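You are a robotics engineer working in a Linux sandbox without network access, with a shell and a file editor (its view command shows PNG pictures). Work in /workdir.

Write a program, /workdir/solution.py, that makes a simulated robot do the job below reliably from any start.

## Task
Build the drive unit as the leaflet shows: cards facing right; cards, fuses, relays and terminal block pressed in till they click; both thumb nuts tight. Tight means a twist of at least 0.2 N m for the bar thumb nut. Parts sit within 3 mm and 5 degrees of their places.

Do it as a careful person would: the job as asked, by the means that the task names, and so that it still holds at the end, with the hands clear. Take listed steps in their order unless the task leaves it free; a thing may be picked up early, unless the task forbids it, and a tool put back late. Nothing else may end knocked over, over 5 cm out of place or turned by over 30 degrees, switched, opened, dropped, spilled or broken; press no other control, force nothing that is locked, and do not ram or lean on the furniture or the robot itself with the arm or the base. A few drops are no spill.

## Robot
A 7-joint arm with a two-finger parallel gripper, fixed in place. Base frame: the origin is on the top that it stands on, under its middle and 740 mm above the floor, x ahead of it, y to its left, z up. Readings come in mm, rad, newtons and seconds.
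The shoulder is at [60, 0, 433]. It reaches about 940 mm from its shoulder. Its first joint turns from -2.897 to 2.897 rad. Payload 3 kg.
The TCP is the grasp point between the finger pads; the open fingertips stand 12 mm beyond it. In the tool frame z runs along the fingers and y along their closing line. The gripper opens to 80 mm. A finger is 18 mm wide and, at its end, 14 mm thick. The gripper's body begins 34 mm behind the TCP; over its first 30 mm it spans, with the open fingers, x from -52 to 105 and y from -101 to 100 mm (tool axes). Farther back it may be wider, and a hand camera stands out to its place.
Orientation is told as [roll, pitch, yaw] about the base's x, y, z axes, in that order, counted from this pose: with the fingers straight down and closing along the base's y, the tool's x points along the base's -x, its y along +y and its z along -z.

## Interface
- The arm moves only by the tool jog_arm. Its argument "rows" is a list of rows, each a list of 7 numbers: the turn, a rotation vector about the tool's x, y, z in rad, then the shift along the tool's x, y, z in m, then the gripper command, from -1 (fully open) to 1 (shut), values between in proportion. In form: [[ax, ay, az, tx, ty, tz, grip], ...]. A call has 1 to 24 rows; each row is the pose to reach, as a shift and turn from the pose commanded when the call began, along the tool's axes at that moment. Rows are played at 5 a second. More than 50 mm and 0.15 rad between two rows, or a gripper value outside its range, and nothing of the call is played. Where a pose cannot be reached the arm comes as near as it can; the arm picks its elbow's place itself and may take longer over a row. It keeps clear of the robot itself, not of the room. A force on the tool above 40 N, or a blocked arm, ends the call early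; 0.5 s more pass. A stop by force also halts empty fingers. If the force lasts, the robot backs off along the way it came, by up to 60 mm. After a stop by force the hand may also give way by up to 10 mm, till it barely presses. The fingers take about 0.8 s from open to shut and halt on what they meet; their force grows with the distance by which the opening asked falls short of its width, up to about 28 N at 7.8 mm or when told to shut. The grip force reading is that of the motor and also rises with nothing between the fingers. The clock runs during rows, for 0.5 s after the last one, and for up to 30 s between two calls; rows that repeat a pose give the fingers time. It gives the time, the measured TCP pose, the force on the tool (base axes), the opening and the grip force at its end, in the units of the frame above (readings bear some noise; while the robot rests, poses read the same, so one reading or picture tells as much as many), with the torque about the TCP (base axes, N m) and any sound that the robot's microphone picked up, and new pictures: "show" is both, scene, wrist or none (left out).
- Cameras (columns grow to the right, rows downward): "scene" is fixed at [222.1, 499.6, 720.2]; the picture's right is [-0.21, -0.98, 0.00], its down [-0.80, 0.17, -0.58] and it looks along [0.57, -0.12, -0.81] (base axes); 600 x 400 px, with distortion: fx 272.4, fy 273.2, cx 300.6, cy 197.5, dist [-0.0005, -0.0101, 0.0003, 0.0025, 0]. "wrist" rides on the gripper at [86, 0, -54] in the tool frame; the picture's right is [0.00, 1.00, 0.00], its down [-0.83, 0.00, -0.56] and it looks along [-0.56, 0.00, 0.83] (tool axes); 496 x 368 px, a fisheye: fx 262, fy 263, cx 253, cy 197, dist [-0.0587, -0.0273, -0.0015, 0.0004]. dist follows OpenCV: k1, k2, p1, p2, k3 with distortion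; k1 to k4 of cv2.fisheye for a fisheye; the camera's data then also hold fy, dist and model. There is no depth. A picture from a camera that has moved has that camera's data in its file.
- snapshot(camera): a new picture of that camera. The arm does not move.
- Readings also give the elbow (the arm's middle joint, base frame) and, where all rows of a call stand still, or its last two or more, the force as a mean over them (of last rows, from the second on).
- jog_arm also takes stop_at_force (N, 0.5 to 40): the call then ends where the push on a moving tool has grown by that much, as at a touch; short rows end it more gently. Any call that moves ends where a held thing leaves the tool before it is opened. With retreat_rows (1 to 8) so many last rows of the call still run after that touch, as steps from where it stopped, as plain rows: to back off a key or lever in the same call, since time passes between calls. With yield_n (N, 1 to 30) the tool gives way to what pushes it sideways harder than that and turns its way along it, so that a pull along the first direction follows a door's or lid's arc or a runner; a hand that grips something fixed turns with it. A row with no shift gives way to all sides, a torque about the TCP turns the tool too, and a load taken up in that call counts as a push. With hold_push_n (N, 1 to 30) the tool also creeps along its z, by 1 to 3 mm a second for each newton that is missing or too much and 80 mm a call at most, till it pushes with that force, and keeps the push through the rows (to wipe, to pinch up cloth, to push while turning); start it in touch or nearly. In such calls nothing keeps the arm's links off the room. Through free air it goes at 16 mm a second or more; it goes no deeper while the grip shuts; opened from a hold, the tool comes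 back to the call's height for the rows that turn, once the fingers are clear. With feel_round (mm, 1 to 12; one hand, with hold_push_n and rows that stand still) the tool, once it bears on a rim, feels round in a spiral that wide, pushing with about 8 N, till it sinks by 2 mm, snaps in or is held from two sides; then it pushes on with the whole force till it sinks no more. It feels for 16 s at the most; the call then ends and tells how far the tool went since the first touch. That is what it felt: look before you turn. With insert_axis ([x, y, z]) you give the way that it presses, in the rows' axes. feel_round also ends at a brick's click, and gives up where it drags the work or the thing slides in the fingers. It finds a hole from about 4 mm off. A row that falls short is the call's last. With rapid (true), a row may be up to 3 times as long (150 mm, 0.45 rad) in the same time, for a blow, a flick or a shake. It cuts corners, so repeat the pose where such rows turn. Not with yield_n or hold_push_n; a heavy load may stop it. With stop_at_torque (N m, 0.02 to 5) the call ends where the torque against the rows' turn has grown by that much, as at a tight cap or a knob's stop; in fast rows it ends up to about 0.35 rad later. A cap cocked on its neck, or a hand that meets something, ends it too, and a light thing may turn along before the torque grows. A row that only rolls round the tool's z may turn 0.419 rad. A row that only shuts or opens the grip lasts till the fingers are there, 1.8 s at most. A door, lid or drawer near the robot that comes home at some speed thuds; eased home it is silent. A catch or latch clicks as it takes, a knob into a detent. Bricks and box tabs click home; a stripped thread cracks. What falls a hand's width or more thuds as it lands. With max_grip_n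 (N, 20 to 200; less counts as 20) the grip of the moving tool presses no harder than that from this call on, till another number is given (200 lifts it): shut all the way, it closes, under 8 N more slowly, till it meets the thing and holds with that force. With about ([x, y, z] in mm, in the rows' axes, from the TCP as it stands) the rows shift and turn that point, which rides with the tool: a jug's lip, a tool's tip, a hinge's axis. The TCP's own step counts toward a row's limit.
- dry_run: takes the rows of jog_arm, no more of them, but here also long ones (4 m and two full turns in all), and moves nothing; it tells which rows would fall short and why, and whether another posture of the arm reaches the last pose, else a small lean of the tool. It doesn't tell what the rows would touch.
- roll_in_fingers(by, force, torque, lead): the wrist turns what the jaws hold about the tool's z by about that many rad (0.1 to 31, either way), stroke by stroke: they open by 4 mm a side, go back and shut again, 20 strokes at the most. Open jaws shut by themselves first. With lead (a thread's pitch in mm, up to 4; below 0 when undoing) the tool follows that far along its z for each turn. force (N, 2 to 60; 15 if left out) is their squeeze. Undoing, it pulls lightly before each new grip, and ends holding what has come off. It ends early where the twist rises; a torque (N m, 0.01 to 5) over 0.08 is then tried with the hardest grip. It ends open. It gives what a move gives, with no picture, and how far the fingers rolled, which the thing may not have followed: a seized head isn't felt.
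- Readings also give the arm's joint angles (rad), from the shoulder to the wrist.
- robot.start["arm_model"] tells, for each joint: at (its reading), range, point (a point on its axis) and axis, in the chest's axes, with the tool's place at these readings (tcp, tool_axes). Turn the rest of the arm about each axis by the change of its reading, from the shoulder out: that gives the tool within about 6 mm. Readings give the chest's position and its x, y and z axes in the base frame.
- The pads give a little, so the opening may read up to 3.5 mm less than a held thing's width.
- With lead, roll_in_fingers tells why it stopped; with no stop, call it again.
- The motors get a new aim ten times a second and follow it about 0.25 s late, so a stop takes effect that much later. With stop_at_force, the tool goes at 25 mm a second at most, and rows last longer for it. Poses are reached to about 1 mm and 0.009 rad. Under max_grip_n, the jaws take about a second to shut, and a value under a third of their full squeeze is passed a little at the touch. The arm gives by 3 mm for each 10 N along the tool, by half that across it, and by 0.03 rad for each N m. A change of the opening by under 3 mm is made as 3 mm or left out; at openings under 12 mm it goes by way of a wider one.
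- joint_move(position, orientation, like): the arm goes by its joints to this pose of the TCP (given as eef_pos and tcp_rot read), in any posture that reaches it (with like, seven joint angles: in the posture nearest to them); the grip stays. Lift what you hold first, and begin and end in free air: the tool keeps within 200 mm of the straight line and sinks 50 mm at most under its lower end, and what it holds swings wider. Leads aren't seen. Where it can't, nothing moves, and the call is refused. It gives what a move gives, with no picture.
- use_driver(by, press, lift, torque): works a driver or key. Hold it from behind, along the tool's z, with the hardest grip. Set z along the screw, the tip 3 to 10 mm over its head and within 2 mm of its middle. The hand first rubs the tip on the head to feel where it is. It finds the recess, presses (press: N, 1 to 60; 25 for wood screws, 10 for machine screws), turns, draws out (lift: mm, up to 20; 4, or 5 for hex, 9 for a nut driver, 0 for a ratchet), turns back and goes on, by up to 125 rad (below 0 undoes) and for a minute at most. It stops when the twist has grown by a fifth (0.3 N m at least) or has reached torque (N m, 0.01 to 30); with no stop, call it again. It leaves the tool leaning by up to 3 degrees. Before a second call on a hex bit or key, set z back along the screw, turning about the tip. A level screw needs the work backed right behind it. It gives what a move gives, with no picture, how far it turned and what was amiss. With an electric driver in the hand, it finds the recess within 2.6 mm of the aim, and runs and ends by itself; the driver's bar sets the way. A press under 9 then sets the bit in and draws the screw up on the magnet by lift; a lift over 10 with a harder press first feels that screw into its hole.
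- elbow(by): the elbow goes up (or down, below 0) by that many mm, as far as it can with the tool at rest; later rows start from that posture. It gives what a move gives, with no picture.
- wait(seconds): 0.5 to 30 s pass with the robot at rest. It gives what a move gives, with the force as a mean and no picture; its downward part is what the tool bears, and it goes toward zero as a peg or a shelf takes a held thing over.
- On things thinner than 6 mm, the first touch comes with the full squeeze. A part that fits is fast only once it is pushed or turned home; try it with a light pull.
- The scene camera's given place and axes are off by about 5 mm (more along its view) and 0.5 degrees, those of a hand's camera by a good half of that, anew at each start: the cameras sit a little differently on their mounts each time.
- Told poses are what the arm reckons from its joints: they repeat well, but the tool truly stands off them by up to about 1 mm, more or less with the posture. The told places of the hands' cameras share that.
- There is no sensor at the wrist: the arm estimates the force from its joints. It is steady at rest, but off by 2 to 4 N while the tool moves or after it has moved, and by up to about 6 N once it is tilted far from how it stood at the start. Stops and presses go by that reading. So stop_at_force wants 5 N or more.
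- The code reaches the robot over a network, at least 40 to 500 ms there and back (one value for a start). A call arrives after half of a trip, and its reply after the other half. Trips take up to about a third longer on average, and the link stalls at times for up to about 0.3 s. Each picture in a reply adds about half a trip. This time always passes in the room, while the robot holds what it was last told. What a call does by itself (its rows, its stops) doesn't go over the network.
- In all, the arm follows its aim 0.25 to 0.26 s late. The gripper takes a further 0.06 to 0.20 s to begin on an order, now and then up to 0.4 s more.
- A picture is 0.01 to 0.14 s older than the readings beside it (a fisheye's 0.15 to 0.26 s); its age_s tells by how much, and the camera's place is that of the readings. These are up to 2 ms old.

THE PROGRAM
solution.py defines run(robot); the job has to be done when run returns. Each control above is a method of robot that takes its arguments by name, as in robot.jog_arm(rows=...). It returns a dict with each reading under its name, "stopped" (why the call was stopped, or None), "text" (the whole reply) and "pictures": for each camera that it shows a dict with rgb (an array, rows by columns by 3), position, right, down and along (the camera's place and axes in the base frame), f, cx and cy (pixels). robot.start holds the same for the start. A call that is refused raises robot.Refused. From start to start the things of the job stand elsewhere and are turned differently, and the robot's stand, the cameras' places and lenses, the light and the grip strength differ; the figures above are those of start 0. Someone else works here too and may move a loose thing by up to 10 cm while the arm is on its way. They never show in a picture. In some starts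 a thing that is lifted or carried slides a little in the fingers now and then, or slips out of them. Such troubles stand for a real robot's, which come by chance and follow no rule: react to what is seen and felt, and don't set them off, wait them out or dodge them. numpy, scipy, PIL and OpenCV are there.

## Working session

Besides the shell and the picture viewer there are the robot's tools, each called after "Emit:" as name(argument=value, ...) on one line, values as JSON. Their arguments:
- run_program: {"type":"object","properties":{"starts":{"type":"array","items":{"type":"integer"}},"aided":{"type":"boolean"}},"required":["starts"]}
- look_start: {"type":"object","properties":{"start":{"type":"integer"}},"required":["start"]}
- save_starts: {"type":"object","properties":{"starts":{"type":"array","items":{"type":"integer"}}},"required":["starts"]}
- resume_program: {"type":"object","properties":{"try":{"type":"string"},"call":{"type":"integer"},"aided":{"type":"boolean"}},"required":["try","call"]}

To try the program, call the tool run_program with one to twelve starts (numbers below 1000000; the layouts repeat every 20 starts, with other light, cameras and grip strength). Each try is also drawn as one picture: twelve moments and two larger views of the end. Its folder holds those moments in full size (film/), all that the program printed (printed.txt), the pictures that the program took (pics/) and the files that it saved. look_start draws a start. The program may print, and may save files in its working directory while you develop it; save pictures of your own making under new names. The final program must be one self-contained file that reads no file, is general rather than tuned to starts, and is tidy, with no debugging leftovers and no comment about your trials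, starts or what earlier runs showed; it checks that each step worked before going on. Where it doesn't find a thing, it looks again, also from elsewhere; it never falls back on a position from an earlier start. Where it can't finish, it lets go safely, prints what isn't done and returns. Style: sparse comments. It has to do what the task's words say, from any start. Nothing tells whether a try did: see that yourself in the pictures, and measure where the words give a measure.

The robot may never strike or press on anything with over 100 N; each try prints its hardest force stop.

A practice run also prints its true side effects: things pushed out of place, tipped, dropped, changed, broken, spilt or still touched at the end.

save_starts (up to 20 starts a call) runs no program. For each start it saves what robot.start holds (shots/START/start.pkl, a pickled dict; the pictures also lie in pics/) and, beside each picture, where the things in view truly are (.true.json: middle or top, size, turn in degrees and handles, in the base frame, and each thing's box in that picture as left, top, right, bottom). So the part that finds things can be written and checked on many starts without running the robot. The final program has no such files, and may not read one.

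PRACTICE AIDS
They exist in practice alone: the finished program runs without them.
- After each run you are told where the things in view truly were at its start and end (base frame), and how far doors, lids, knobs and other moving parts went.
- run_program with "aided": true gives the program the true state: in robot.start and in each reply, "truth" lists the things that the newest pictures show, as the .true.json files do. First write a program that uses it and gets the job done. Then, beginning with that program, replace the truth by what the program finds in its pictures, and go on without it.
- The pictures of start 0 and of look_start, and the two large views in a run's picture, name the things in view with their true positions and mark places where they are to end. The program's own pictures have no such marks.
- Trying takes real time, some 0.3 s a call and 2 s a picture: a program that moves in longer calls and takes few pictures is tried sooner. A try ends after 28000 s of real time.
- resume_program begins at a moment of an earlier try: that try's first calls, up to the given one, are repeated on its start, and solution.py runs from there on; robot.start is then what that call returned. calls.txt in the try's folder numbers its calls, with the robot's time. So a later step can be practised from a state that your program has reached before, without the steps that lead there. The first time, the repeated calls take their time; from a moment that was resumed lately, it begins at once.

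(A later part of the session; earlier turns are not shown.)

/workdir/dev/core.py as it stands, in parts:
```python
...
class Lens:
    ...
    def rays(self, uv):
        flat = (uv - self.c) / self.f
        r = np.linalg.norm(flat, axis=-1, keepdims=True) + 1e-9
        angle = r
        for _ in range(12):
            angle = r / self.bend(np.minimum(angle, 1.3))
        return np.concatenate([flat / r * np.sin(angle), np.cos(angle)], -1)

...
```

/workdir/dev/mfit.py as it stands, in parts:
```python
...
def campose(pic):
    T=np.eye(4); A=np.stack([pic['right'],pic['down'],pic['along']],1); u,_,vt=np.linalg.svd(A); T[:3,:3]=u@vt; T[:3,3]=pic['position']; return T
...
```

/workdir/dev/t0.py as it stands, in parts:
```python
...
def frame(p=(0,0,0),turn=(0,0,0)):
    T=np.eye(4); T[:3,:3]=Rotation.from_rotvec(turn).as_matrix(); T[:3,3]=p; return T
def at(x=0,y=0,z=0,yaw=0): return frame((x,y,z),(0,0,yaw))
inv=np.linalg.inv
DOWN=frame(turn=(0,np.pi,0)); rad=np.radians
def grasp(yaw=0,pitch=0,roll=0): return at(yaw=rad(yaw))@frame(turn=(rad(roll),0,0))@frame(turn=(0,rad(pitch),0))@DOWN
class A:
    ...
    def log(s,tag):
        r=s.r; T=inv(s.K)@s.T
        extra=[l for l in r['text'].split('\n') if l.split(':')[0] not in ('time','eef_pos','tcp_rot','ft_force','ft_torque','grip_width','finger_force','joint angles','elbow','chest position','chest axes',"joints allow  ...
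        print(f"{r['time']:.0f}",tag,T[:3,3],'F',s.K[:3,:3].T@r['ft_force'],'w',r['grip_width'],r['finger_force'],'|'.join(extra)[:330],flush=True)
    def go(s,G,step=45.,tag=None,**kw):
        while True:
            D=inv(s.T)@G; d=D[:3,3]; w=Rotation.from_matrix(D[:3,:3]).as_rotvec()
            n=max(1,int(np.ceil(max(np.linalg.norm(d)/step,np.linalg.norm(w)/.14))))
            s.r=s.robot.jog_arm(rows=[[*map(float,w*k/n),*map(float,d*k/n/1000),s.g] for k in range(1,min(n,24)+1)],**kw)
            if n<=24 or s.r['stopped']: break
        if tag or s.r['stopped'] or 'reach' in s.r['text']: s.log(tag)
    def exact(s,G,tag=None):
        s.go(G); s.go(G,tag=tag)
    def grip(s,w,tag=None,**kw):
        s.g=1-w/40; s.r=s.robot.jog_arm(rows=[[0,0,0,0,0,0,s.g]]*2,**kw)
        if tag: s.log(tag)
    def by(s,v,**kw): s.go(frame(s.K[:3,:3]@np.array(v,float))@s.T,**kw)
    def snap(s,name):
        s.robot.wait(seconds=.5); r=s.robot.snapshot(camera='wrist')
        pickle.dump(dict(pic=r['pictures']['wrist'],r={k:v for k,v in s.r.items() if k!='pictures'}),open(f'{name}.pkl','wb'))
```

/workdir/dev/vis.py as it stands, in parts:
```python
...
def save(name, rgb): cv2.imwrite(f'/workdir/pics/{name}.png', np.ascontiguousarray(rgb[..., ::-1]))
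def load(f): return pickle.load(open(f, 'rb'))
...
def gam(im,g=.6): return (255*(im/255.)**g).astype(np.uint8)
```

View /workdir/runs/008_start5/film.png

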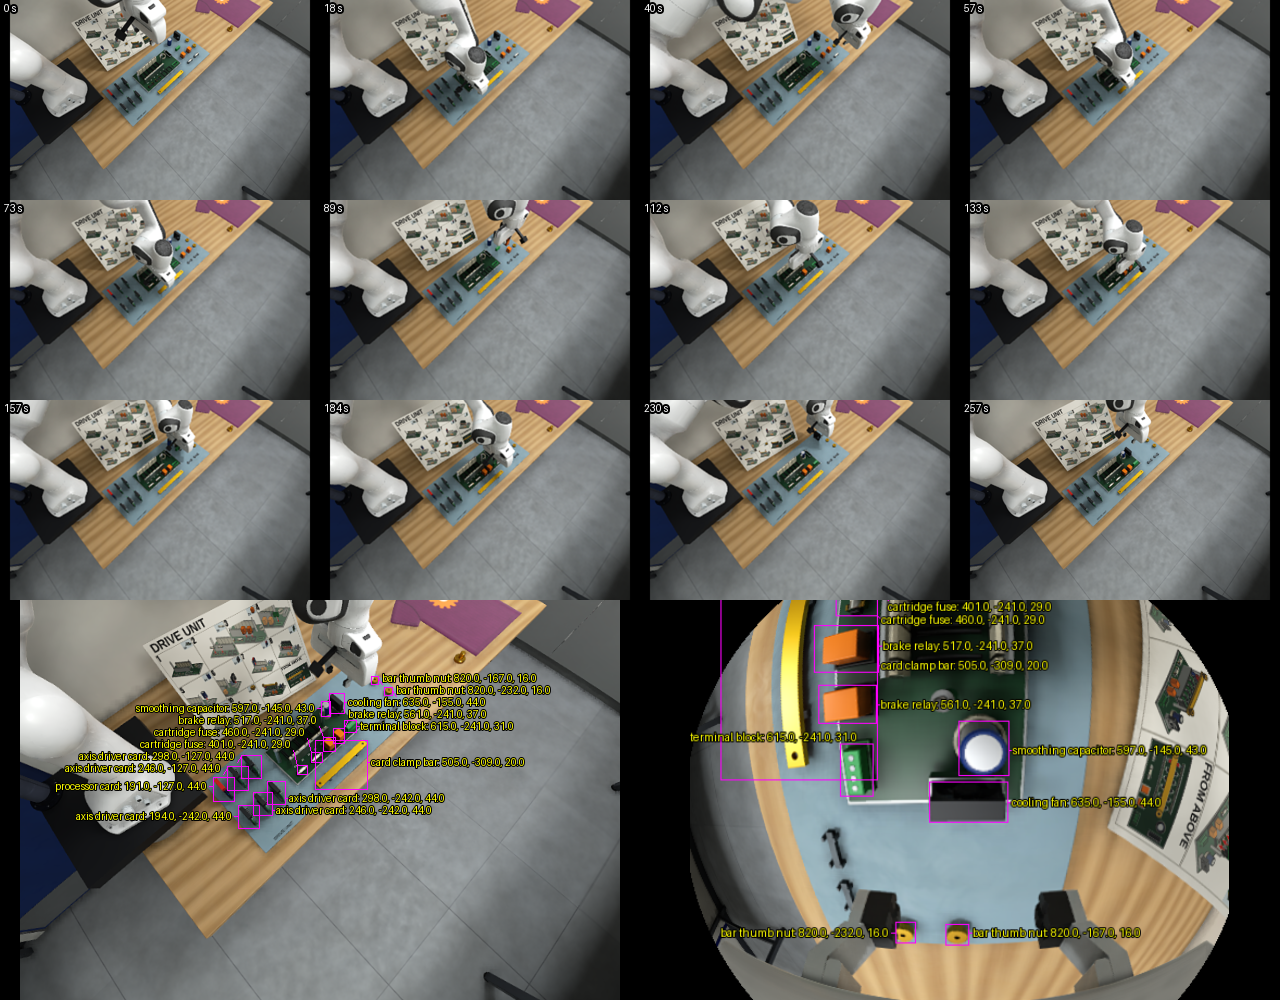

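```bash
cd /workdir/dev; cat > t2.py <<'E'
class Kin:
    def __init__(s,start):
        M=start['arm_model']; s.AX=np.array(M['axis']); s.AX/=np.linalg.norm(s.AX,axis=1)[:,None]; s.PT=np.array(M['point'])+[0,0,433]; s.Q0=np.array(M['at']); s.LO,s.HI=np.array(M['range']).T
        s.T0=frame(np.array(M['tcp'])+[0,0,433]); s.T0[:3,:3]=Rotation.from_matrix(np.array(M['tool_axes']).T).as_matrix()
    def fk(s,q):
        T=np.tile(np.eye(4),(len(q),1,1)); ax=[];pt=[]
        for j in range(7):
            ax.append(T[:,:3,:3]@s.AX[j]); pt.append(T[:,:3,:3]@s.PT[j]+T[:,:3,3])
            E=np.tile(np.eye(4),(len(q),1,1)); E[:,:3,:3]=Rotation.from_rotvec(np.outer(q[:,j]-s.Q0[j],s.AX[j])).as_matrix(); E[:,:3,3]=s.PT[j]-E[:,:3,:3]@s.PT[j]; T=T@E
        return T@s.T0,np.stack(ax,1),np.stack(pt,1)
    def ik(s,G,n=100):
        LO,HI=s.LO,s.HI
        r=np.random.default_rng(0); q=LO+(HI-LO)*r.random((n,7)); q[:,1]=r.uniform(-.3,1.2,n); q[:,3]=r.uniform(1,3,n); q[:,2]*=.2
        for it in range(60):
            T,ax,pt=s.fk(q); e=np.c_[(G[:3,3]-T[:,:3,3])/300,Rotation.from_matrix(G[:3,:3]@T[:,:3,:3].transpose(0,2,1)).as_rotvec()]
            J=np.concatenate([np.cross(ax,T[:,None,:3,3]-pt)/300,ax],2).transpose(0,2,1)
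            Ji=J.transpose(0,2,1)@inv(J@J.transpose(0,2,1)+1e-3*np.eye(6)); pull=(np.exp(-(q-LO)/.1)-np.exp(-(HI-q)/.1))*.3*(it<50); pull[:,2]-=.1*q[:,2]*(it<50)
            d=(Ji@(e-(J@pull[...,None])[...,0])[...,None])[...,0]+pull; d/=np.maximum(1,abs(d).max(1,keepdims=True)/.4); q=np.clip(q+d,LO,HI)
        q=q[(np.linalg.norm(e,axis=1)<.003)&(q[:,1]>-.5)]
        m=np.minimum(q-LO,HI-q).min(1); c=-np.minimum(m,.3)*10+abs(q[:,2])+.3*abs(q[:,4])
        return q[c.argmin()]
def jmove(a,kin,G):
    q=kin.ik(G); 
    try: a.r=a.robot.joint_move(position=[float(v) for v in G[:3,3]],orientation=[float(v) for v in Rotation.from_matrix(G[:3,:3]@DOWN[:3,:3].T).as_euler('xyz')],like=[float(v) for v in q])
    except a.robot.Refused as e: print('REFUSED',e,q); return
    a.log('jmove'); print('   ',q,np.array(a.r['joint angles']))
def run(robot):
    K=at(505,-185,0,0); a=A(robot,K); kin=Kin(pickle.load(open('/workdir/shots/5/start.pkl','rb')) if 'arm_model' not in robot.start else robot.start)
    a.g=1-56/40
    for k,(hx,hy) in enumerate(((-315,58),(-263,58),(-315,-57),(-263,-57),(-211,58),(-211,-57))):
        name=f'card{k}'; lean=.045 if k else .03
        P=K@frame((hx,hy,8),(0,lean,0)); D=K@at(-105+27*k,18,19); G=at(z=73)@grasp(0,5)
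        a.g=1-56/40
        jmove(a,kin,frame((0,0,110))@P@G)
        a.exact(frame((0,0,25))@P@G,'above'); print('   ',np.array(a.r['joint angles'])); a.snap(name+'_a'); a.go(P@G,step=10,stop_at_force=10); a.go(P@G,tag=name+' at')
        a.grip(0,'shut'); a.by((0,0,30),step=10); a.by((0,0,80),tag='lifted'); a.snap(name+'_h')
        jmove(a,kin,D@at(z=100)@G)
        a.exact(D@at(z=52)@G,'hover'); a.snap(name+'_b')
        a.go(D@at(z=-3)@G,step=4,stop_at_force=9,tag='touch')
        for i in range(10):
            a.by((0,0,-1.5),tag='  press')
            if a.r['stopped'] or a.r['ft_force'][2]>28: break
        a.by((0,0,a.r['ft_force'][2]*.3),tag='ease')
        a.grip(48,'open'); a.by((0,0,25),step=10); a.snap(name+'_d'); a.by((0,0,75))
E
cat t0.py t2.py > ../solution.py; tail -2 ../runs/008_start5/calls.txt
```

```text
230 255.5 s snapshot
231 256.7 s jog_arm
```

Emit:
resume_program(try="runs/008_start5", call=231, aided=true)

```text
start 5: the program ran to its end; ended at 504 s after 204 calls; force stops 4, the hardest at 58 N; side effects: none; picture: runs/009_start5/film.png
truly, at the start (base frame, mm): smoothing capacitor middle [710.0, -97.0, 32.0], turned 0.0 degrees; cooling fan middle [785.0, -97.0, 33.0], turned 0.0 degrees; card clamp bar middle [505.0, -309.0, 20.0], turned 0.0 degrees; cartridge fuse middle [705.0, -292.0, 21.0], turned 0.0 degrees; cartridge fuse middle [770.0, -292.0, 21.0], turned 0.0 degrees; brake relay middle [700.0, -232.0, 26.0], turned 0.0 degrees; brake relay middle [760.0, -232.0, 26.0], turned 0.0 degrees; terminal block middle [720.0, -167.0, 20.0], turned 0.0 degrees; processor card middle [191.0, -127.0, 44.0], turned 0.0 degrees; axis driver card middle [246.0, -127.0, 44.0], turned 0.0 degrees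; axis driver card middle [298.0, -127.0, 44.0], turned 0.0 degrees; axis driver card middle [194.0, -242.0, 44.0], turned 0.0 degrees; axis driver card middle [246.0, -242.0, 44.0], turned 0.0 degrees; axis driver card middle [298.0, -242.0, 44.0], turned 0.0 degrees; bar thumb nut middle [820.0, -232.0, 16.0], turned 0.0 degrees; bar thumb nut middle [820.0, -167.0, 16.0], turned 0.0 degrees
truly, at the end (base frame, mm): smoothing capacitor middle [399.0, -217.0, 106.0], turned 2.0 degrees; cooling fan middle [437.0, -227.0, 104.0], turned 0.0 degrees; card clamp bar middle [505.0, -310.0, 20.0], turned 0.0 degrees; cartridge fuse middle [201.0, -311.0, 104.0], turned 0.0 degrees; cartridge fuse middle [260.0, -311.0, 100.0], turned 0.0 degrees; brake relay middle [317.0, -312.0, 105.0], turned 0.0 degrees; brake relay middle [361.0, -312.0, 102.0], turned 0.0 degrees; terminal block middle [415.0, -312.0, 93.0], turned -1.0 degrees; processor card middle [188.0, -231.0, 136.0], turned -159.0 degrees; axis driver card middle [245.0, -221.0, 128.0], turned -86.0 degrees; axis driver card middle [299.0, -129.0, 44.0], turned 0.0 degrees; axis driver card middle [211.0, -247.0, 164.0], turned -179.0 degrees; bar thumb nut middle [820.0, -233.0, 16.0], turned 0.0 degrees; bar thumb nut middle [821.0, -168.0, 16.0], turned 0.0 degrees; drive kit board middle [506.0, -198.0, 12.0], turned 0.0 degrees; drive unit chassis middle [307.0, -256.0, 128.0], turned 0.0 degrees
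ops so far: 3, the hardest at 49 N|stopped in row 1: the force on the tool passed its limit at 40 N (the readings are from after the stop); the commanded pose is now the measured one
    [-0.76  0.21 -0.05  2.79 -0.36  0.24 -0.46]
473 None [-199.5  -61.3  141.9] F [-1.3  2.  -0.2] w 31.5 0.1 stops so far: 3, the hardest at 49 N|stopped in row 1: the force on the tool changed by as much as was asked; the commanded pose now lies on the row's line, as far along as the tool got
474 card5 at [-195.8  -65.2  143.5] F [-1.  -9.7 -3.6] w 49.7 0.2 stops so far: 4, the hardest at 58 N|stopped in row 2: the force on the tool passed its limit at 58 N (the readings are from after the stop); the commanded pose is now the measured one
475 shut [-196.6  -61.2  141.1] F [ 0.3 -0.1 -0.9] w 0.0 31.2 mean force: [0.16, -1.4, 0.5]|stops so far: 4, the hardest at 58 N
478 lifted [-197.8  -61.   250.9] F [ 1.5 -1.7 -1.4] w 0.0 30.9 stops so far: 4, the hardest at 58 N
481 jmove [ 30.2  18.8 192.1] F [1.  0.4 0.4] w 0.0 30.7 stops so far: 4, the hardest at 58 N
    [-0.33  0.33  0.    2.33 -0.05  0.57 -0.29] [-0.33  0.33  0.    2.32 -0.07  0.58 -0.27]
483 hover [ 29.9  17.7 143.8] F [0.5 1.1 0.9] w 0.0 30.9 stops so far: 4, the hardest at 58 N
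488 touch [30.1 17.7 88.4] F [ 0.1 -1.9  0.6] w 0.0 31.2 stops so far: 4, the hardest at 58 N
489   press [30.  17.8 87.3] F [ 0.6 -1.2  0.4] w 0.0 30.7 stops so far: 4, the hardest at 58 N
490   press [30.1 17.8 85.4] F [ 1.  -2.2  0.3] w 0.0 30.9 stops so far: 4, the hardest at 58 N
491   press [30.1 17.7 84.5] F [ 1.7 -1.3  0.7] w 0.0 31.4 stops so far: 4, the hardest at 58 N
492   press [30.4 17.8 83.1] F [ 1.  -0.3  1. ] w 0.0 31.8 stops so far: 4, the hardest at 58 N
493   press [30.4 17.7 81.5] F [1.  0.8 0.6] w 0.0 31.0 stops so far: 4, the hardest at 58 N
494   press [29.6 18.5 79.7] F [0.4 0.5 1.2] w 0.0 31.1 stops so far: 4, the hardest at 58 N
495   press [29.5 18.5 77.6] F [1.3 0.7 0.3] w 0.0 31.5 stops so far: 4, the hardest at 58 N
496   press [29.7 18.4 76.8] F [1.7 0.5 0.3] w 0.0 30.7 stops so far: 4, the hardest at 58 N
496   press [29.7 18.3 75.4] F [ 0.2  0.4 -0.2] w 0.0 31.6 stops so far: 4, the hardest at 58 N
497   press [29.9 18.2 73.9] F [ 0.6  0.8 -0.4] w 0.0 30.8 stops so far: 4, the hardest at 58 N
498 ease [29.8 18.3 73.8] F [ 0.9  0.6 -0.3] w 0.0 31.0 stops so far: 4, the hardest at 58 N
500 open [29.8 18.3 73.8] F [ 0.9  0.4 -0.4] w 48.1 0.0 mean force: [0.79, 0.63, -0.27]|stops so far: 4, the hardest at 58 N
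```

```bash
cd /workdir; sed 's/mean force.*//; s/the force on the tool changed.*got/TOUCH/' runs/009_start5/printed.txt | head -92 | cut -c1-150
```

```text
262 jmove [-313.1   58.3  191.1] F [ 0.8 -1.1  1.9] w 55.3 0.1 
    [ 0.48  0.25 -1.31  2.82 -2.71 -0.37  1.9 ] [ 0.58  0.33 -1.46  2.85 -2.5  -0.4   1.64]
264 above [-312.3   57.8  106. ] F [-0.6 -0.6  0.3] w 55.3 0.0 
    [-0.7   0.36 -0.3   2.86 -2.17 -0.01  1.18]
268 card0 at [-313.    57.6   81.2] F [ 0.8 -0.3  0.9] w 55.3 0.0 
270 shut [-313.1   57.6   81.2] F [ 0.3  1.2 -0.4] w 39.1 40.2 
273 lifted [-313.4   58.4  191.4] F [ 0.7  0.3 -1.1] w 39.1 40.2 
REFUSED it found no way there; nothing moved [-0.46  0.07  0.    2.74 -0.1   0.41 -0.37]
276 None [-115.6   20.3  145.5] F [-7.7  2.4  4.6] w 39.1 40.1 out of reach, approached as far as the arm can: row 5 (row 5: joint 6, 7 at its end (1 
277 hover [-104.6   17.5  143.4] F [-6.3  1.9  6.1] w 39.1 40.0 
280 touch [-102.4   17.1  135.9] F [-0.3 -0.5 -1.7] w 39.1 40.3 stopped in row 5: TOUCH
281   press [-103.    17.6  134.1] F [-0.6 -0.8 -1.2] w 39.1 40.6 
282   press [-103.    17.5  133. ] F [ 0.2  0.4 -0.5] w 39.1 40.4 
283   press [-102.9   17.4  132.9] F [0.3 0.5 2.3] w 39.1 39.8 
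284   press [-102.8   17.4  132.7] F [0.3 0.4 8.4] w 39.1 39.6 
285   press [-102.7   17.5  132.4] F [-0.1  0.8 10.9] w 39.1 39.5 
286   press [-102.3   17.5  131.4] F [ 2.   0.9 11.2] w 39.1 39.2 
287   press [-102.4   17.   129.9] F [ 1.9  1.4 10.6] w 39.1 39.8 
288   press [-102.2   17.3  128.3] F [ 2.3 -0.8 11.6] w 39.1 39.9 
289   press [-102.3   17.4  126.5] F [ 3.   0.  11.1] w 39.1 40.2 
290   press [-101.9   17.4  124.6] F [ 4.2 -0.2 10.2] w 39.1 40.4 
290 ease [-103.    17.5  124.6] F [ 2.2 -0.5  3.1] w 39.1 39.9 
292 open [-102.8   17.5  123.8] F [1.5 1.  0.4] w 48.1 0.0 
294 None [-104.1   17.2  141.2] F [ 0.4 -0.1  1.9] w 48.1 0.0 out of reach, approached as far as the arm can: row 3 (row 3: joint 6, 7 at its end (1 i
296 None [-105.6   17.5  151.8] F [-0.1  1.1  1. ] w 48.1 0.0 out of reach, approached as far as the arm can: row 1 (row 1: joint 6, 7 at its end (1 i
305 jmove [-259.7   57.7  191.3] F [-0.5 -0.3  0.1] w 48.1 0.0 
    [-0.94  0.21  0.51  2.67  2.76 -0.44 -3.22] [-0.98  0.22  0.56  2.67  2.73 -0.45 -3.18]
307 above [-260.    57.5  105.7] F [-1.8 -0.2  1.9] w 56.0 0.1 
    [-0.54  0.46  0.22  2.66  2.37 -0.21 -2.71]
311 card1 at [-259.3   57.8   81.5] F [ 1.5 -0.2  0. ] w 56.0 0.0 
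313 shut [-259.3   57.9   81.5] F [ 0.2 -0.2  0.8] w 39.1 39.7 
315 lifted [-259.8   58.   191.1] F [ 0.7 -1.2  0.2] w 39.1 39.7 
REFUSED it found no way there; nothing moved [-0.42  0.12 -0.    2.66 -0.08  0.44 -0.35]
320 hover [-79.5  18.  142.2] F [ 0.7 -1.4  0.1] w 39.1 39.9 out of reach, approached as far as the arm can: row 1 (row 1: joint 5, 6 at its end (1 is
323 touch [-79.8  17.8 141.3] F [ 0.  -0.1 -0.7] w 39.1 40.4 stopped in row 3: TOUCH
324   press [-79.7  17.7 139.7] F [ 0.1  0.1 -0.6] w 39.1 39.9 
324   press [-79.9  17.7 138.7] F [-1.6 -1.8 -0.4] w 39.1 39.6 
325   press [-79.5  18.  137.7] F [-1.9 -2.2  2.5] w 39.1 40.5 
326   press [-79.4  17.5 137.4] F [-1.1 -1.3  5. ] w 39.1 40.7 
327   press [-79.2  17.6 136. ] F [ 0.1 -0.7  9.1] w 39.1 40.1 
328   press [-79.6  17.6 134.8] F [ 0.5 -0.3  9.5] w 39.1 40.2 
329   press [-79.4  17.5 134. ] F [ 1.9 -0.4 10.3] w 39.1 39.9 
330   press [-78.8  17.6 132.6] F [ 1.8 -0.2 10.1] w 39.1 40.3 
331   press [-78.1  17.7 131.2] F [3.1 0.1 9.8] w 39.1 40.2 
332   press [-78.   17.6 130.1] F [ 4.6 -0.2  9.5] w 39.1 40.0 
333 ease [-78.2  17.6 130.4] F [ 5.1 -0.9  2.9] w 39.1 39.6 
335 open [-78.1  17.4 130.4] F [-0.3  0.   0. ] w 48.1 0.1 
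339 None [-81.3  19.2 151.6] F [0.8 0.2 0.8] w 48.1 0.0 out of reach, approached as far as the arm can: row 1 (row 1: joint 5, 6 at its end (1 is at t
341 jmove [-311.6  -57.   191.2] F [-0.3 -0.9  1. ] w 48.1 0.1 
    [-1.36  0.29  0.52  2.55  2.61 -0.49 -3.51] [-1.41  0.29  0.56  2.55  2.6  -0.49 -3.5 ]
343 above [-312.1  -57.7  105.4] F [-0.7 -1.2 -1. ] w 56.0 0.1 
    [-1.05  0.51  0.27  2.54  2.27 -0.3  -3.08]
348 card2 at [-311.3  -56.4   80.5] F [-1.1 -0.9  0.2] w 56.0 0.1 
349 shut [-311.5  -56.5   80.6] F [-1.4 -0.4  0.4] w 39.1 39.6 
352 lifted [-312.6  -55.8  190.3] F [1.4 0.5 0.4] w 39.1 39.4 
REFUSED it found no way there; nothing moved [-0.39  0.17 -0.01  2.58 -0.07  0.47 -0.33]
356 None [-99.9   1.9 152.5] F [-6.1 -6.8  0.2] w 39.2 39.4 out of reach, approached as far as the arm can: row 6 (row 6: joint 5, 6 at its end (1 is 
357 hover [-83.4  10.5 149.6] F [-1.8 -3.2  2.7] w 39.4 39.5 out of reach, approached as far as the arm can: row 1 (row 1: joint 5, 6 at its end (1 is
361 touch [-72.9  12.9 135.3] F [1.4 0.3 0.6] w 39.2 38.9 stopped in row 7: TOUCH
361   press [-73.3  13.  135.1] F [2.3 1.8 2.7] w 39.2 39.5 
362   press [-72.9  13.4 134.6] F [2.  3.3 4.2] w 39.2 39.4 
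363   press [-72.5  13.7 134.2] F [3.  2.9 7. ] w 39.2 39.1 
364   press [-72.   13.8 133.9] F [3.  3.4 9.7] w 39.2 39.0 
365   press [-71.8  13.8 133.7] F [ 3.4  4.7 15.1] w 39.2 39.0 
366   press [-71.6  13.9 133.5] F [ 4.2  5.7 18. ] w 39.2 39.2 
367   press [-71.1  14.2 133.1] F [ 3.8  6.5 19.4] w 39.2 39.7 
368   press [-70.7  14.5 132.8] F [ 5.   6.7 22.7] w 39.2 39.2 
369   press [-70.4  14.7 132.5] F [ 4.8  6.7 25.4] w 39.2 39.2 
370   press [-70.3  14.8 132.3] F [ 7.2  6.6 28.1] w 39.2 39.4 
371 ease [-71.7  14.6 132.9] F [ 1.7  5.6 10. ] w 39.2 39.4 
373 open [-71.7  14.8 133.2] F [-0.1 -1.3  0.8] w 48.2 0.1 
374 None [-74.5  13.3 138.5] F [-0.8 -0.8 -0.8] w 48.2 0.1 out of reach, approached as far as the arm can: row 2 (row 2: joint 5, 6 at its end (1 is a
376 None [-75.6  14.2 150. ] F [ 0.2 -0.6 -0.1] w 48.2 0.0 out of reach, approached as far as the arm can: row 1 (row 1: joint 5, 6 at its end (1 is a
382 jmove [-259.7  -57.1  191.4] F [ 0.7 -0.1  0.4] w 48.2 0.1 
    [-0.93 -0.08 -0.    2.96 -0.3   0.36 -0.64] [-0.87 -0.08 -0.06  2.96 -0.32  0.36 -0.62]
384 above [-260.2  -57.2  106.2] F [1.3 0.8 2. ] w 56.2 0.0 
    [-0.81  0.32 -0.21  2.85 -0.68  0.07 -0.32]
388 card3 at [-259.3  -56.5   80.9] F [-0.1 -0.2  0.9] w 56.2 0.1 
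390 shut [-259.4  -56.6   80.9] F [ 0.  -0.3  1.1] w 39.1 39.5 
391 None [-259.4  -56.8  111.3] F [-0.3 -1.9  0.7] w 28.1 0.0 stopped in row 3: the held thing left the tool; the commanded pose is now the measured o
392 lifted [-259.1  -56.7  191.3] F [ 1.3 -1.   2.2] w 0.0 30.0 
396 jmove [-24.1  17.9 192.3] F [-0.6  0.7  0.4] w 0.0 31.1 
    [-0.36  0.22 -0.01  2.5  -0.06  0.5  -0.32] [-0.37  0.22 -0.01  2.5  -0.07  0.5  -0.31]
398 hover [-23.4  17.8 143.7] F [ 0.6 -0.8  0.6] w 0.0 30.4 
402 touch [-24.4  17.7  89.4] F [-1.2  0.2  0.4] w 0.0 30.6 
403   press [-24.6  17.7  88.5] F [-0.9  0.3  0.5] w 0.0 31.1 
404   press [-24.3  17.3  86.8] F [ 0.1 -0.9  0.1] w 0.0 30.3 
405   press [-24.9  18.3  85.3] F [-0.1 -1.5  1.1] w 0.0 30.4 
406   press [-24.9  18.1  83.1] F [ 0.3 -1.3  0.2] w 0.0 30.7 
407   press [-24.9  18.1  82.3] F [ 0.1 -1.9  0.5] w 0.0 30.1 
408   press [-24.7  18.1  80.6] F [ 0.2 -0.9  1.5] w 0.0 30.5 
409   press [-24.7  18.   79.1] F [ 0.  -0.3  2. ] w 0.0 30.7 
```

View /workdir/runs/009_start5/film.png

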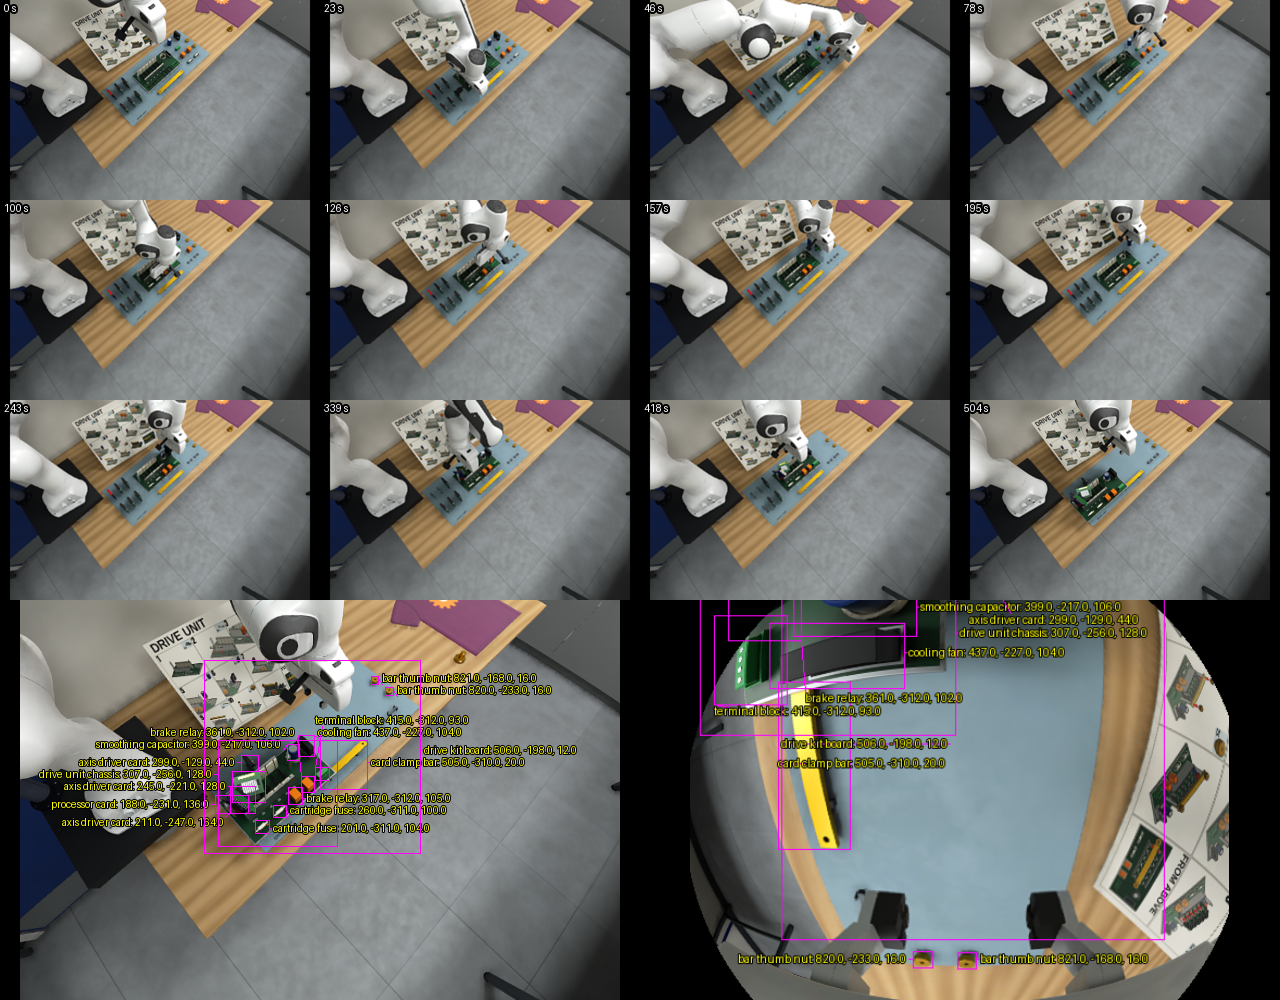

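```bash
cd /workdir/dev; python -c "
from vis import *
fs=['008_start5/'+n for n in ('fuse0_a','fuse0_b','relay0_b','relay1_b','term_b','cap_b','fan_b')]+['009_start5/'+n for n in ('card0_a','card0_h','card0_b','card1_h','card3_h')]
ims=[gam(load(f'../runs/{f}.pkl')['pic']['rgb'],.75) for f in fs]
for im,f in zip(ims,fs): cv2.putText(im,f[11:],(5,15),0,.5,(255,255,0),1)
save('a',np.vstack([np.hstack(ims[k:k+4]) for k in range(0,12,4)]))
"
```

```text
(no output)
```

View /workdir/pics/a.png

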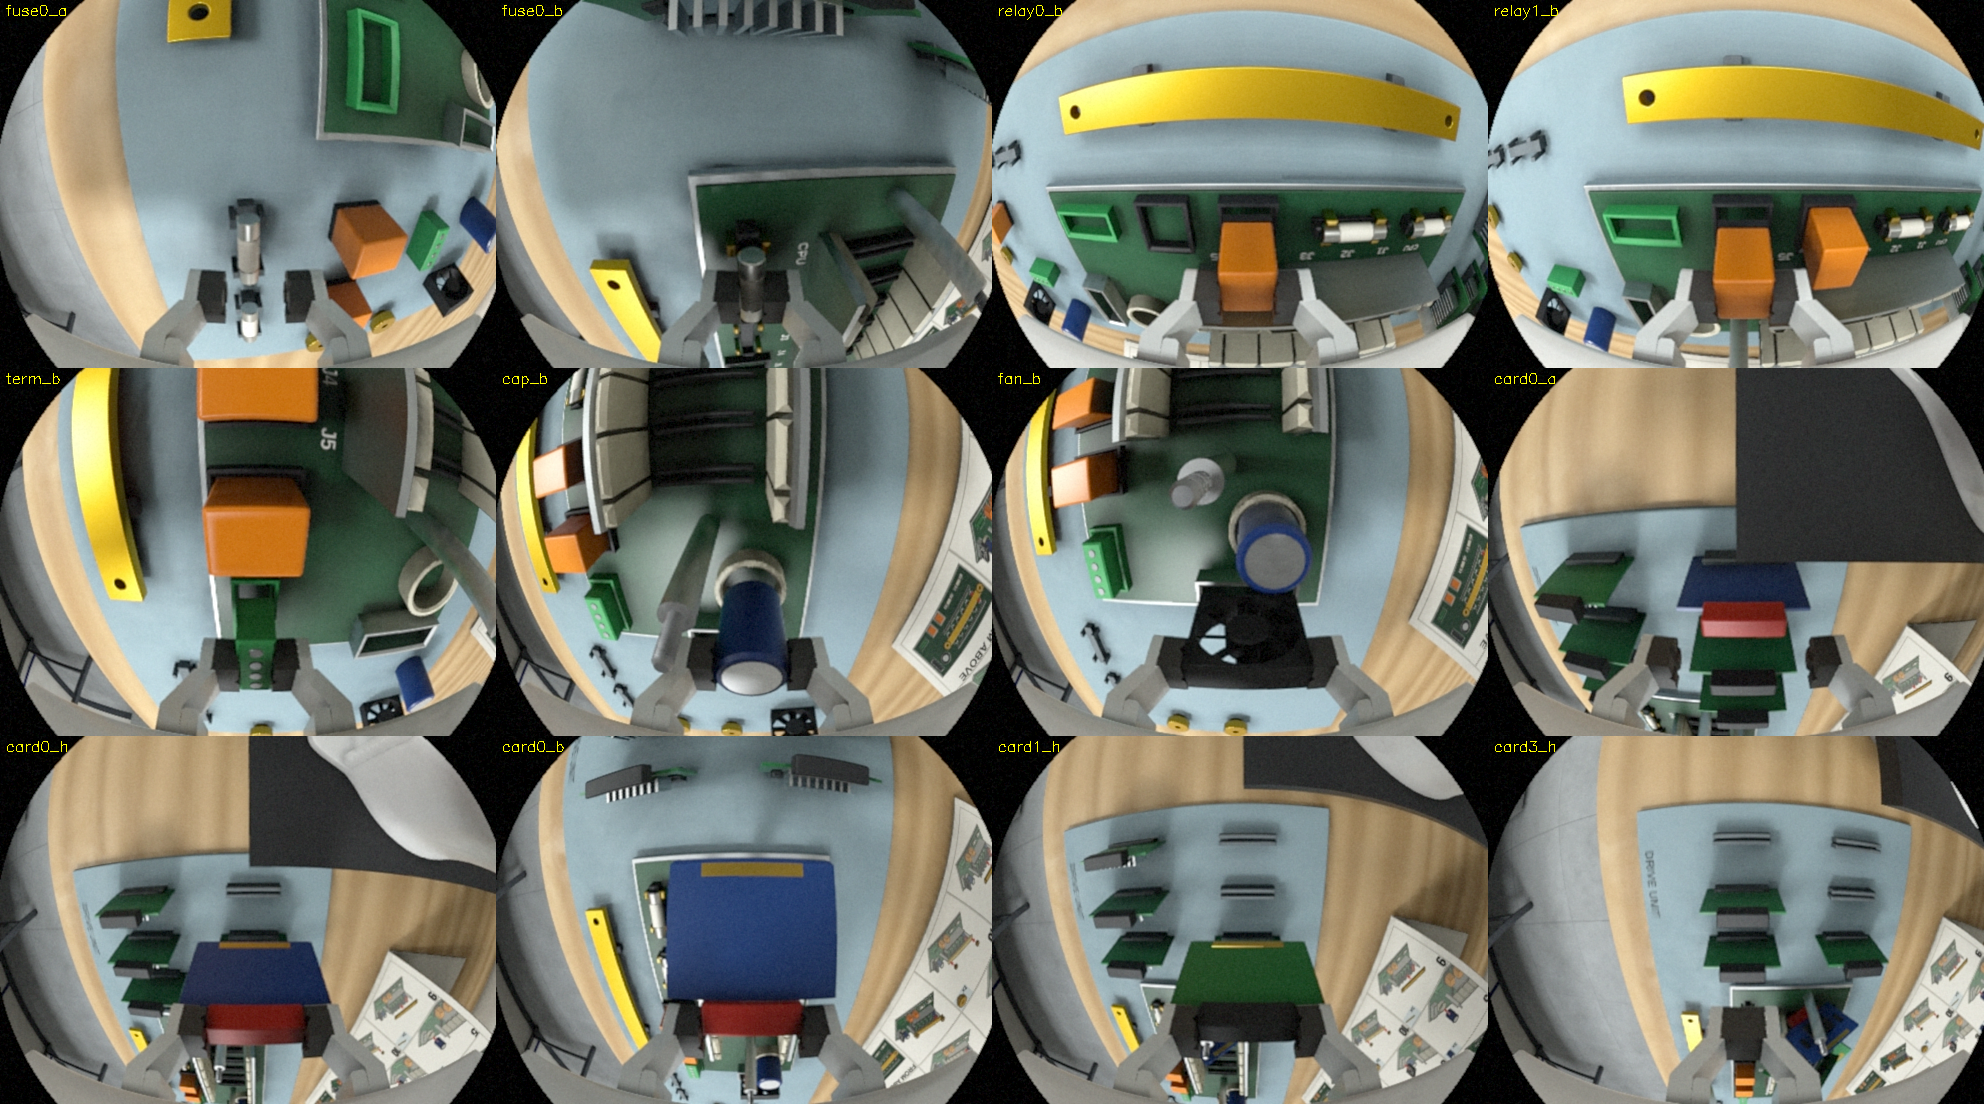

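```bash
cd /workdir/dev; cat > t3.py <<'E'
def run(robot):
    K=at(452.5,261.5,0,np.pi/4); a=A(robot,K)
    a.go(K@at(-120,0,200)@grasp(0))
    def dry(G):
        D=inv(a.T)@G; r=robot.dry_run(rows=[[*map(float,Rotation.from_matrix(D[:3,:3]).as_rotvec()),*map(float,D[:3,3]/1000),-1]]); t=r['text']
        return 'JOG' if 'every row' in t else 'alt' if 'another posture' in t else ' t ' if 'it does with' in t else ' - '
    for c in ((-315,58),(-263,58),(-315,-57)):
      for z in (81,150):
        for yaw in (0,180):
            print(c,z,yaw,[(t,dry(K@frame((*c,z),(0,rad(t),0))@grasp(yaw))) for t in (0,10,20,30,40,50)],flush=True)
    c=(-315,58)
    for yaw in (90,-90): print(c,yaw,[(t,dry(K@frame((*c,81),(rad(t),0,0))@grasp(yaw))) for t in (-30,0,20,40,60)],flush=True)
E
cat t0.py t3.py > ../solution.py; python -c "
from mfit import *
d=load('../runs/009_start5/card0_a.pkl'); C=campose(d['pic']); r=C[:3,:3]@Lens(d['pic']).rays(np.array([248.,193.])); print(C[:3,3]+r*(100-C[2,3])/r[2])
d=load('../runs/009_start5/card0_h.pkl'); C=campose(d['pic']); r=C[:3,:3]@Lens(d['pic']).rays(np.array([250.,130.])); print(C[:3,3]+r*(100-C[2,3])/r[2])
d=load('../runs/009_start5/card3_h.pkl'); C=campose(d['pic']); r=C[:3,:3]@Lens(d['pic']).rays(np.array([1882.-1488,787.-736])); print(C[:3,3]+r*(100-C[2,3])/r[2])
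"
```

```text
[ 147.84384856 -127.91616434  100.        ]
[ 147.73839513 -127.10650492  100.        ]
[ 138.28124231 -146.92515626  100.        ]
```

Emit:
run_program(starts=[2], aided=true)

```text
start 2: the program ran to its end; ended at 19 s after 83 calls; force stops 0; side effects: none; picture: runs/010_start2/film.png
truly, at the start (base frame, mm): smoothing capacitor middle [535.0, 469.0, 32.0], turned 45.0 degrees; cooling fan middle [588.0, 522.0, 33.0], turned 45.0 degrees; card clamp bar middle [540.0, 174.0, 20.0], turned 45.0 degrees; cartridge fuse middle [670.0, 327.0, 21.0], turned 45.0 degrees; cartridge fuse middle [716.0, 373.0, 21.0], turned 45.0 degrees; brake relay middle [624.0, 366.0, 26.0], turned 45.0 degrees; brake relay middle [666.0, 409.0, 26.0], turned 45.0 degrees; terminal block middle [592.0, 426.0, 20.0], turned 45.0 degrees; processor card middle [189.0, 81.0, 44.0], turned 45.0 degrees; axis driver card middle [229.0, 120.0, 44.0], turned 45.0 degrees; axis driver card middle [265.0, 156.0, 44.0], turned 45.0 degrees; axis driver card middle [273.0, 2.0, 44.0], turned 45.0 degrees; axis driver card middle [310.0, 38.0, 44.0], turned 45.0 degrees; axis driver card middle [347.0, 75.0, 44.0], turned 45.0 degrees; bar thumb nut middle [709.0, 451.0, 16.0], turned 45.0 degrees; bar thumb nut middle [663.0, 497.0, 16.0], turned 45.0 degrees
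truly, at the end (base frame, mm): smoothing capacitor middle [535.0, 469.0, 32.0], turned 45.0 degrees; cooling fan middle [588.0, 522.0, 33.0], turned 45.0 degrees; card clamp bar middle [540.0, 174.0, 20.0], turned 45.0 degrees; cartridge fuse middle [670.0, 327.0, 21.0], turned 45.0 degrees; cartridge fuse middle [716.0, 373.0, 21.0], turned 45.0 degrees; brake relay middle [624.0, 366.0, 26.0], turned 45.0 degrees; brake relay middle [666.0, 409.0, 26.0], turned 45.0 degrees; terminal block middle [592.0, 426.0, 20.0], turned 45.0 degrees; processor card middle [189.0, 81.0, 44.0], turned 45.0 degrees; axis driver card middle [229.0, 120.0, 44.0], turned 45.0 degrees; axis driver card middle [265.0, 156.0, 44.0], turned 45.0 degrees; axis driver card middle [273.0, 2.0, 44.0], turned 45.0 degrees; axis driver card middle [310.0, 38.0, 44.0], turned 45.0 degrees; axis driver card middle [347.0, 75.0, 44.0], turned 45.0 degrees; bar thumb nut middle [709.0, 451.0, 16.0], turned 45.0 degrees; bar thumb nut middle [663.0, 497.0, 16.0], turned 45.0 degrees
(-315, 58) 81 0 [(0, ' - '), (10, ' - '), (20, ' - '), (30, ' t '), (40, ' t '), (50, ' t ')]
(-315, 58) 81 180 [(0, ' - '), (10, ' - '), (20, ' t '), (30, ' t '), (40, ' t '), (50, ' t ')]
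(-315, 58) 150 0 [(0, ' t '), (10, ' t '), (20, ' t '), (30, ' t '), (40, 'JOG'), (50, 'JOG')]
(-315, 58) 150 180 [(0, ' t '), (10, 'alt'), (20, 'alt'), (30, ' t '), (40, 'JOG'), (50, 'JOG')]
(-263, 58) 81 0 [(0, ' t '), (10, 'JOG'), (20, 'JOG'), (30, 'JOG'), (40, 'JOG'), (50, 'JOG')]
(-263, 58) 81 180 [(0, 'JOG'), (10, 'JOG'), (20, 'JOG'), (30, 'JOG'), (40, 'JOG'), (50, 'JOG')]
(-263, 58) 150 0 [(0, 'alt'), (10, 'alt'), (20, 'JOG'), (30, 'JOG'), (40, 'JOG'), (50, 'JOG')]
(-263, 58) 150 180 [(0, 'alt'), (10, 'alt'), (20, 'alt'), (30, 'JOG'), (40, 'JOG'), (50, 'JOG')]
(-315, -57) 81 0 [(0, 'JOG'), (10, 'JOG'), (20, 'JOG'), (30, 'JOG'), (40, 'JOG'), (50, 'JOG')]
(-315, -57) 81 180 [(0, 'JOG'), (10, 'JOG'), (20, 'JOG'), (30, 'JOG'), (40, 'JOG'), (50, 'JOG')]
(-315, -57) 150 0 [(0, 'alt'), (10, 'alt'), (20, 'JOG'), (30, 'JOG'), (40, 'JOG'), (50, 'JOG')]
(-315, -57) 150 180 [(0, 'alt'), (10, 'alt'), (20, 'alt'), (30, 'JOG'), (40, 'JOG'), (50, 'JOG')]
(-315, 58) 90 [(-30, ' - '), (0, ' - '), (20, ' - '), (40, ' t '), (60, ' t ')]
(-315, 58) -90 [(-30, ' - '), (0, ' - '), (20, ' - '), (40, ' t '), (60, ' t ')]
```

```bash
cd /workdir/dev; cat > t3.py <<'E'
import re
def run(robot):
    K=at(452.5,261.5,0,np.pi/4); a=A(robot,K); a.g=1-48/40
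    a.go(K@at(-120,0,200)@grasp(0))
    def dry(G):
        D=inv(a.T)@G; r=robot.dry_run(rows=[[*map(float,Rotation.from_matrix(D[:3,:3]).as_rotvec()),*map(float,D[:3,3]/1000),a.g]]); t=r['text']
        m=re.search(r'turned by (\[.*?\])',t); b=re.search(r'short by ([\d.]+)',t)
        return 'JOG' if 'every row' in t else 'alt' if 'another posture' in t else (('body' if 'body' in t else 'joint')+b[1]+(m[1].replace('0.262','+').replace('0.0','0').replace(' ','') if m else ''))
    for c in ((-313,58),):
      for z in (81,86,95,110):
        for yaw in (0,180):
            print(c,z,yaw,*[f'{t}:{dry(K@frame((*c,z),(0,rad(t),0))@grasp(yaw))}' for t in (10,20,30,40,50,60)],flush=True)
    for yaw in (0,180):
        print('roll',yaw,*[f'{t},{r}:{dry(K@frame((*c,82),(0,rad(t),0))@frame(turn=(rad(r),0,0))@grasp(yaw))}' for t in (20,35) for r in (4,8,14)],flush=True)
        print('yaw',yaw,*[f'{t},{r}:{dry(K@at(*c,82,rad(r))@frame(turn=(0,rad(t),0))@grasp(yaw))}' for t in (20,35) for r in (-5,-10,-20)],flush=True)
E
cat t0.py t3.py > ../solution.py
```

```text
(no output)
```

Emit:
run_program(starts=[2])

```text
start 2: the program ran to its end; ended at 17 s after 73 calls; force stops 0; side effects: none; picture: runs/011_start2/film.png
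truly, at the start (base frame, mm): smoothing capacitor middle [535.0, 469.0, 32.0], turned 45.0 degrees; cooling fan middle [588.0, 522.0, 33.0], turned 45.0 degrees; card clamp bar middle [540.0, 174.0, 20.0], turned 45.0 degrees; cartridge fuse middle [670.0, 327.0, 21.0], turned 45.0 degrees; cartridge fuse middle [716.0, 373.0, 21.0], turned 45.0 degrees; brake relay middle [624.0, 366.0, 26.0], turned 45.0 degrees; brake relay middle [666.0, 409.0, 26.0], turned 45.0 degrees; terminal block middle [592.0, 426.0, 20.0], turned 45.0 degrees; processor card middle [189.0, 81.0, 44.0], turned 45.0 degrees; axis driver card middle [229.0, 120.0, 44.0], turned 45.0 degrees; axis driver card middle [265.0, 156.0, 44.0], turned 45.0 degrees; axis driver card middle [273.0, 2.0, 44.0], turned 45.0 degrees; axis driver card middle [310.0, 38.0, 44.0], turned 45.0 degrees; axis driver card middle [347.0, 75.0, 44.0], turned 45.0 degrees; bar thumb nut middle [709.0, 451.0, 16.0], turned 45.0 degrees; bar thumb nut middle [663.0, 497.0, 16.0], turned 45.0 degrees
truly, at the end (base frame, mm): smoothing capacitor middle [535.0, 469.0, 32.0], turned 45.0 degrees; cooling fan middle [588.0, 522.0, 33.0], turned 45.0 degrees; card clamp bar middle [540.0, 174.0, 20.0], turned 45.0 degrees; cartridge fuse middle [716.0, 373.0, 21.0], turned 45.0 degrees; brake relay middle [624.0, 366.0, 26.0], turned 45.0 degrees; brake relay middle [666.0, 409.0, 26.0], turned 45.0 degrees; terminal block middle [592.0, 426.0, 20.0], turned 45.0 degrees; processor card middle [189.0, 81.0, 44.0], turned 45.0 degrees; axis driver card middle [229.0, 120.0, 44.0], turned 45.0 degrees; axis driver card middle [265.0, 156.0, 44.0], turned 45.0 degrees; axis driver card middle [273.0, 2.0, 44.0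], turned 45.0 degrees; axis driver card middle [310.0, 38.0, 44.0], turned 45.0 degrees; axis driver card middle [347.0, 75.0, 44.0], turned 45.0 degrees; bar thumb nut middle [709.0, 451.0, 16.0], turned 45.0 degrees; bar thumb nut middle [663.0, 497.0, 16.0], turned 45.0 degrees; drive unit chassis middle [453.0, 262.0, 60.0], turned 45.0 degrees
(-313, 58) 81 0 10:body54.0[0,0.524,-07] 20:body36.0[-017,0.506,-0.122] 30:body16.0[-017,0.244,-087] 40:JOG 50:body4.0[-052,0.209,-0.14] 60:body4.0[-07,0.192,-0.157]
(-313, 58) 81 180 10:JOG 20:JOG 30:alt 40:JOG 50:JOG 60:JOG
(-313, 58) 86 0 10:body52.0[-0.367,0.367,0] 20:body35.0[-017,0.506,-0.122] 30:body14.0[-0.192,0.192,0] 40:JOG 50:JOG 60:JOG
(-313, 58) 86 180 10:JOG 20:JOG 30:alt 40:JOG 50:JOG 60:JOG
(-313, 58) 95 0 10:body50.0[-0.367,0.367,0] 20:body31.0[-0.367,0.367,0] 30:body13.0[-0.192,0.192,0] 40:JOG 50:JOG 60:JOG
(-313, 58) 95 180 10:JOG 20:JOG 30:alt 40:JOG 50:JOG 60:JOG
(-313, 58) 110 0 10:joint50.0[-0.367,0.367,0] 20:body26.0[-0.192,0.192,0] 30:body7.0[-0.244,017,087] 40:JOG 50:JOG 60:JOG
(-313, 58) 110 180 10:alt 20:alt 30:alt 40:JOG 50:JOG 60:JOG
roll 0 20,4:body34.0[-0.367,0.384,035] 20,8:body32.0[-0.175,0.192,035] 20,14:body29.0[-0.157,0.192,052] 35,4:JOG 35,8:JOG 35,14:JOG
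yaw 0 20,-5:body38.0[-0.332,0.401,0] 20,-10:body38.0[-0.297,0.436,0] 20,-20:body36.0[-0.227,0.471,0] 35,-5:body4.0[-0.175,0.192,0] 35,-10:JOG 35,-20:JOG
roll 180 20,4:JOG 20,8:alt 20,14:alt 35,4:JOG 35,8:JOG 35,14:JOG
yaw 180 20,-5:JOG 20,-10:JOG 20,-20:alt 35,-5:JOG 35,-10:JOG 35,-20:JOG
```

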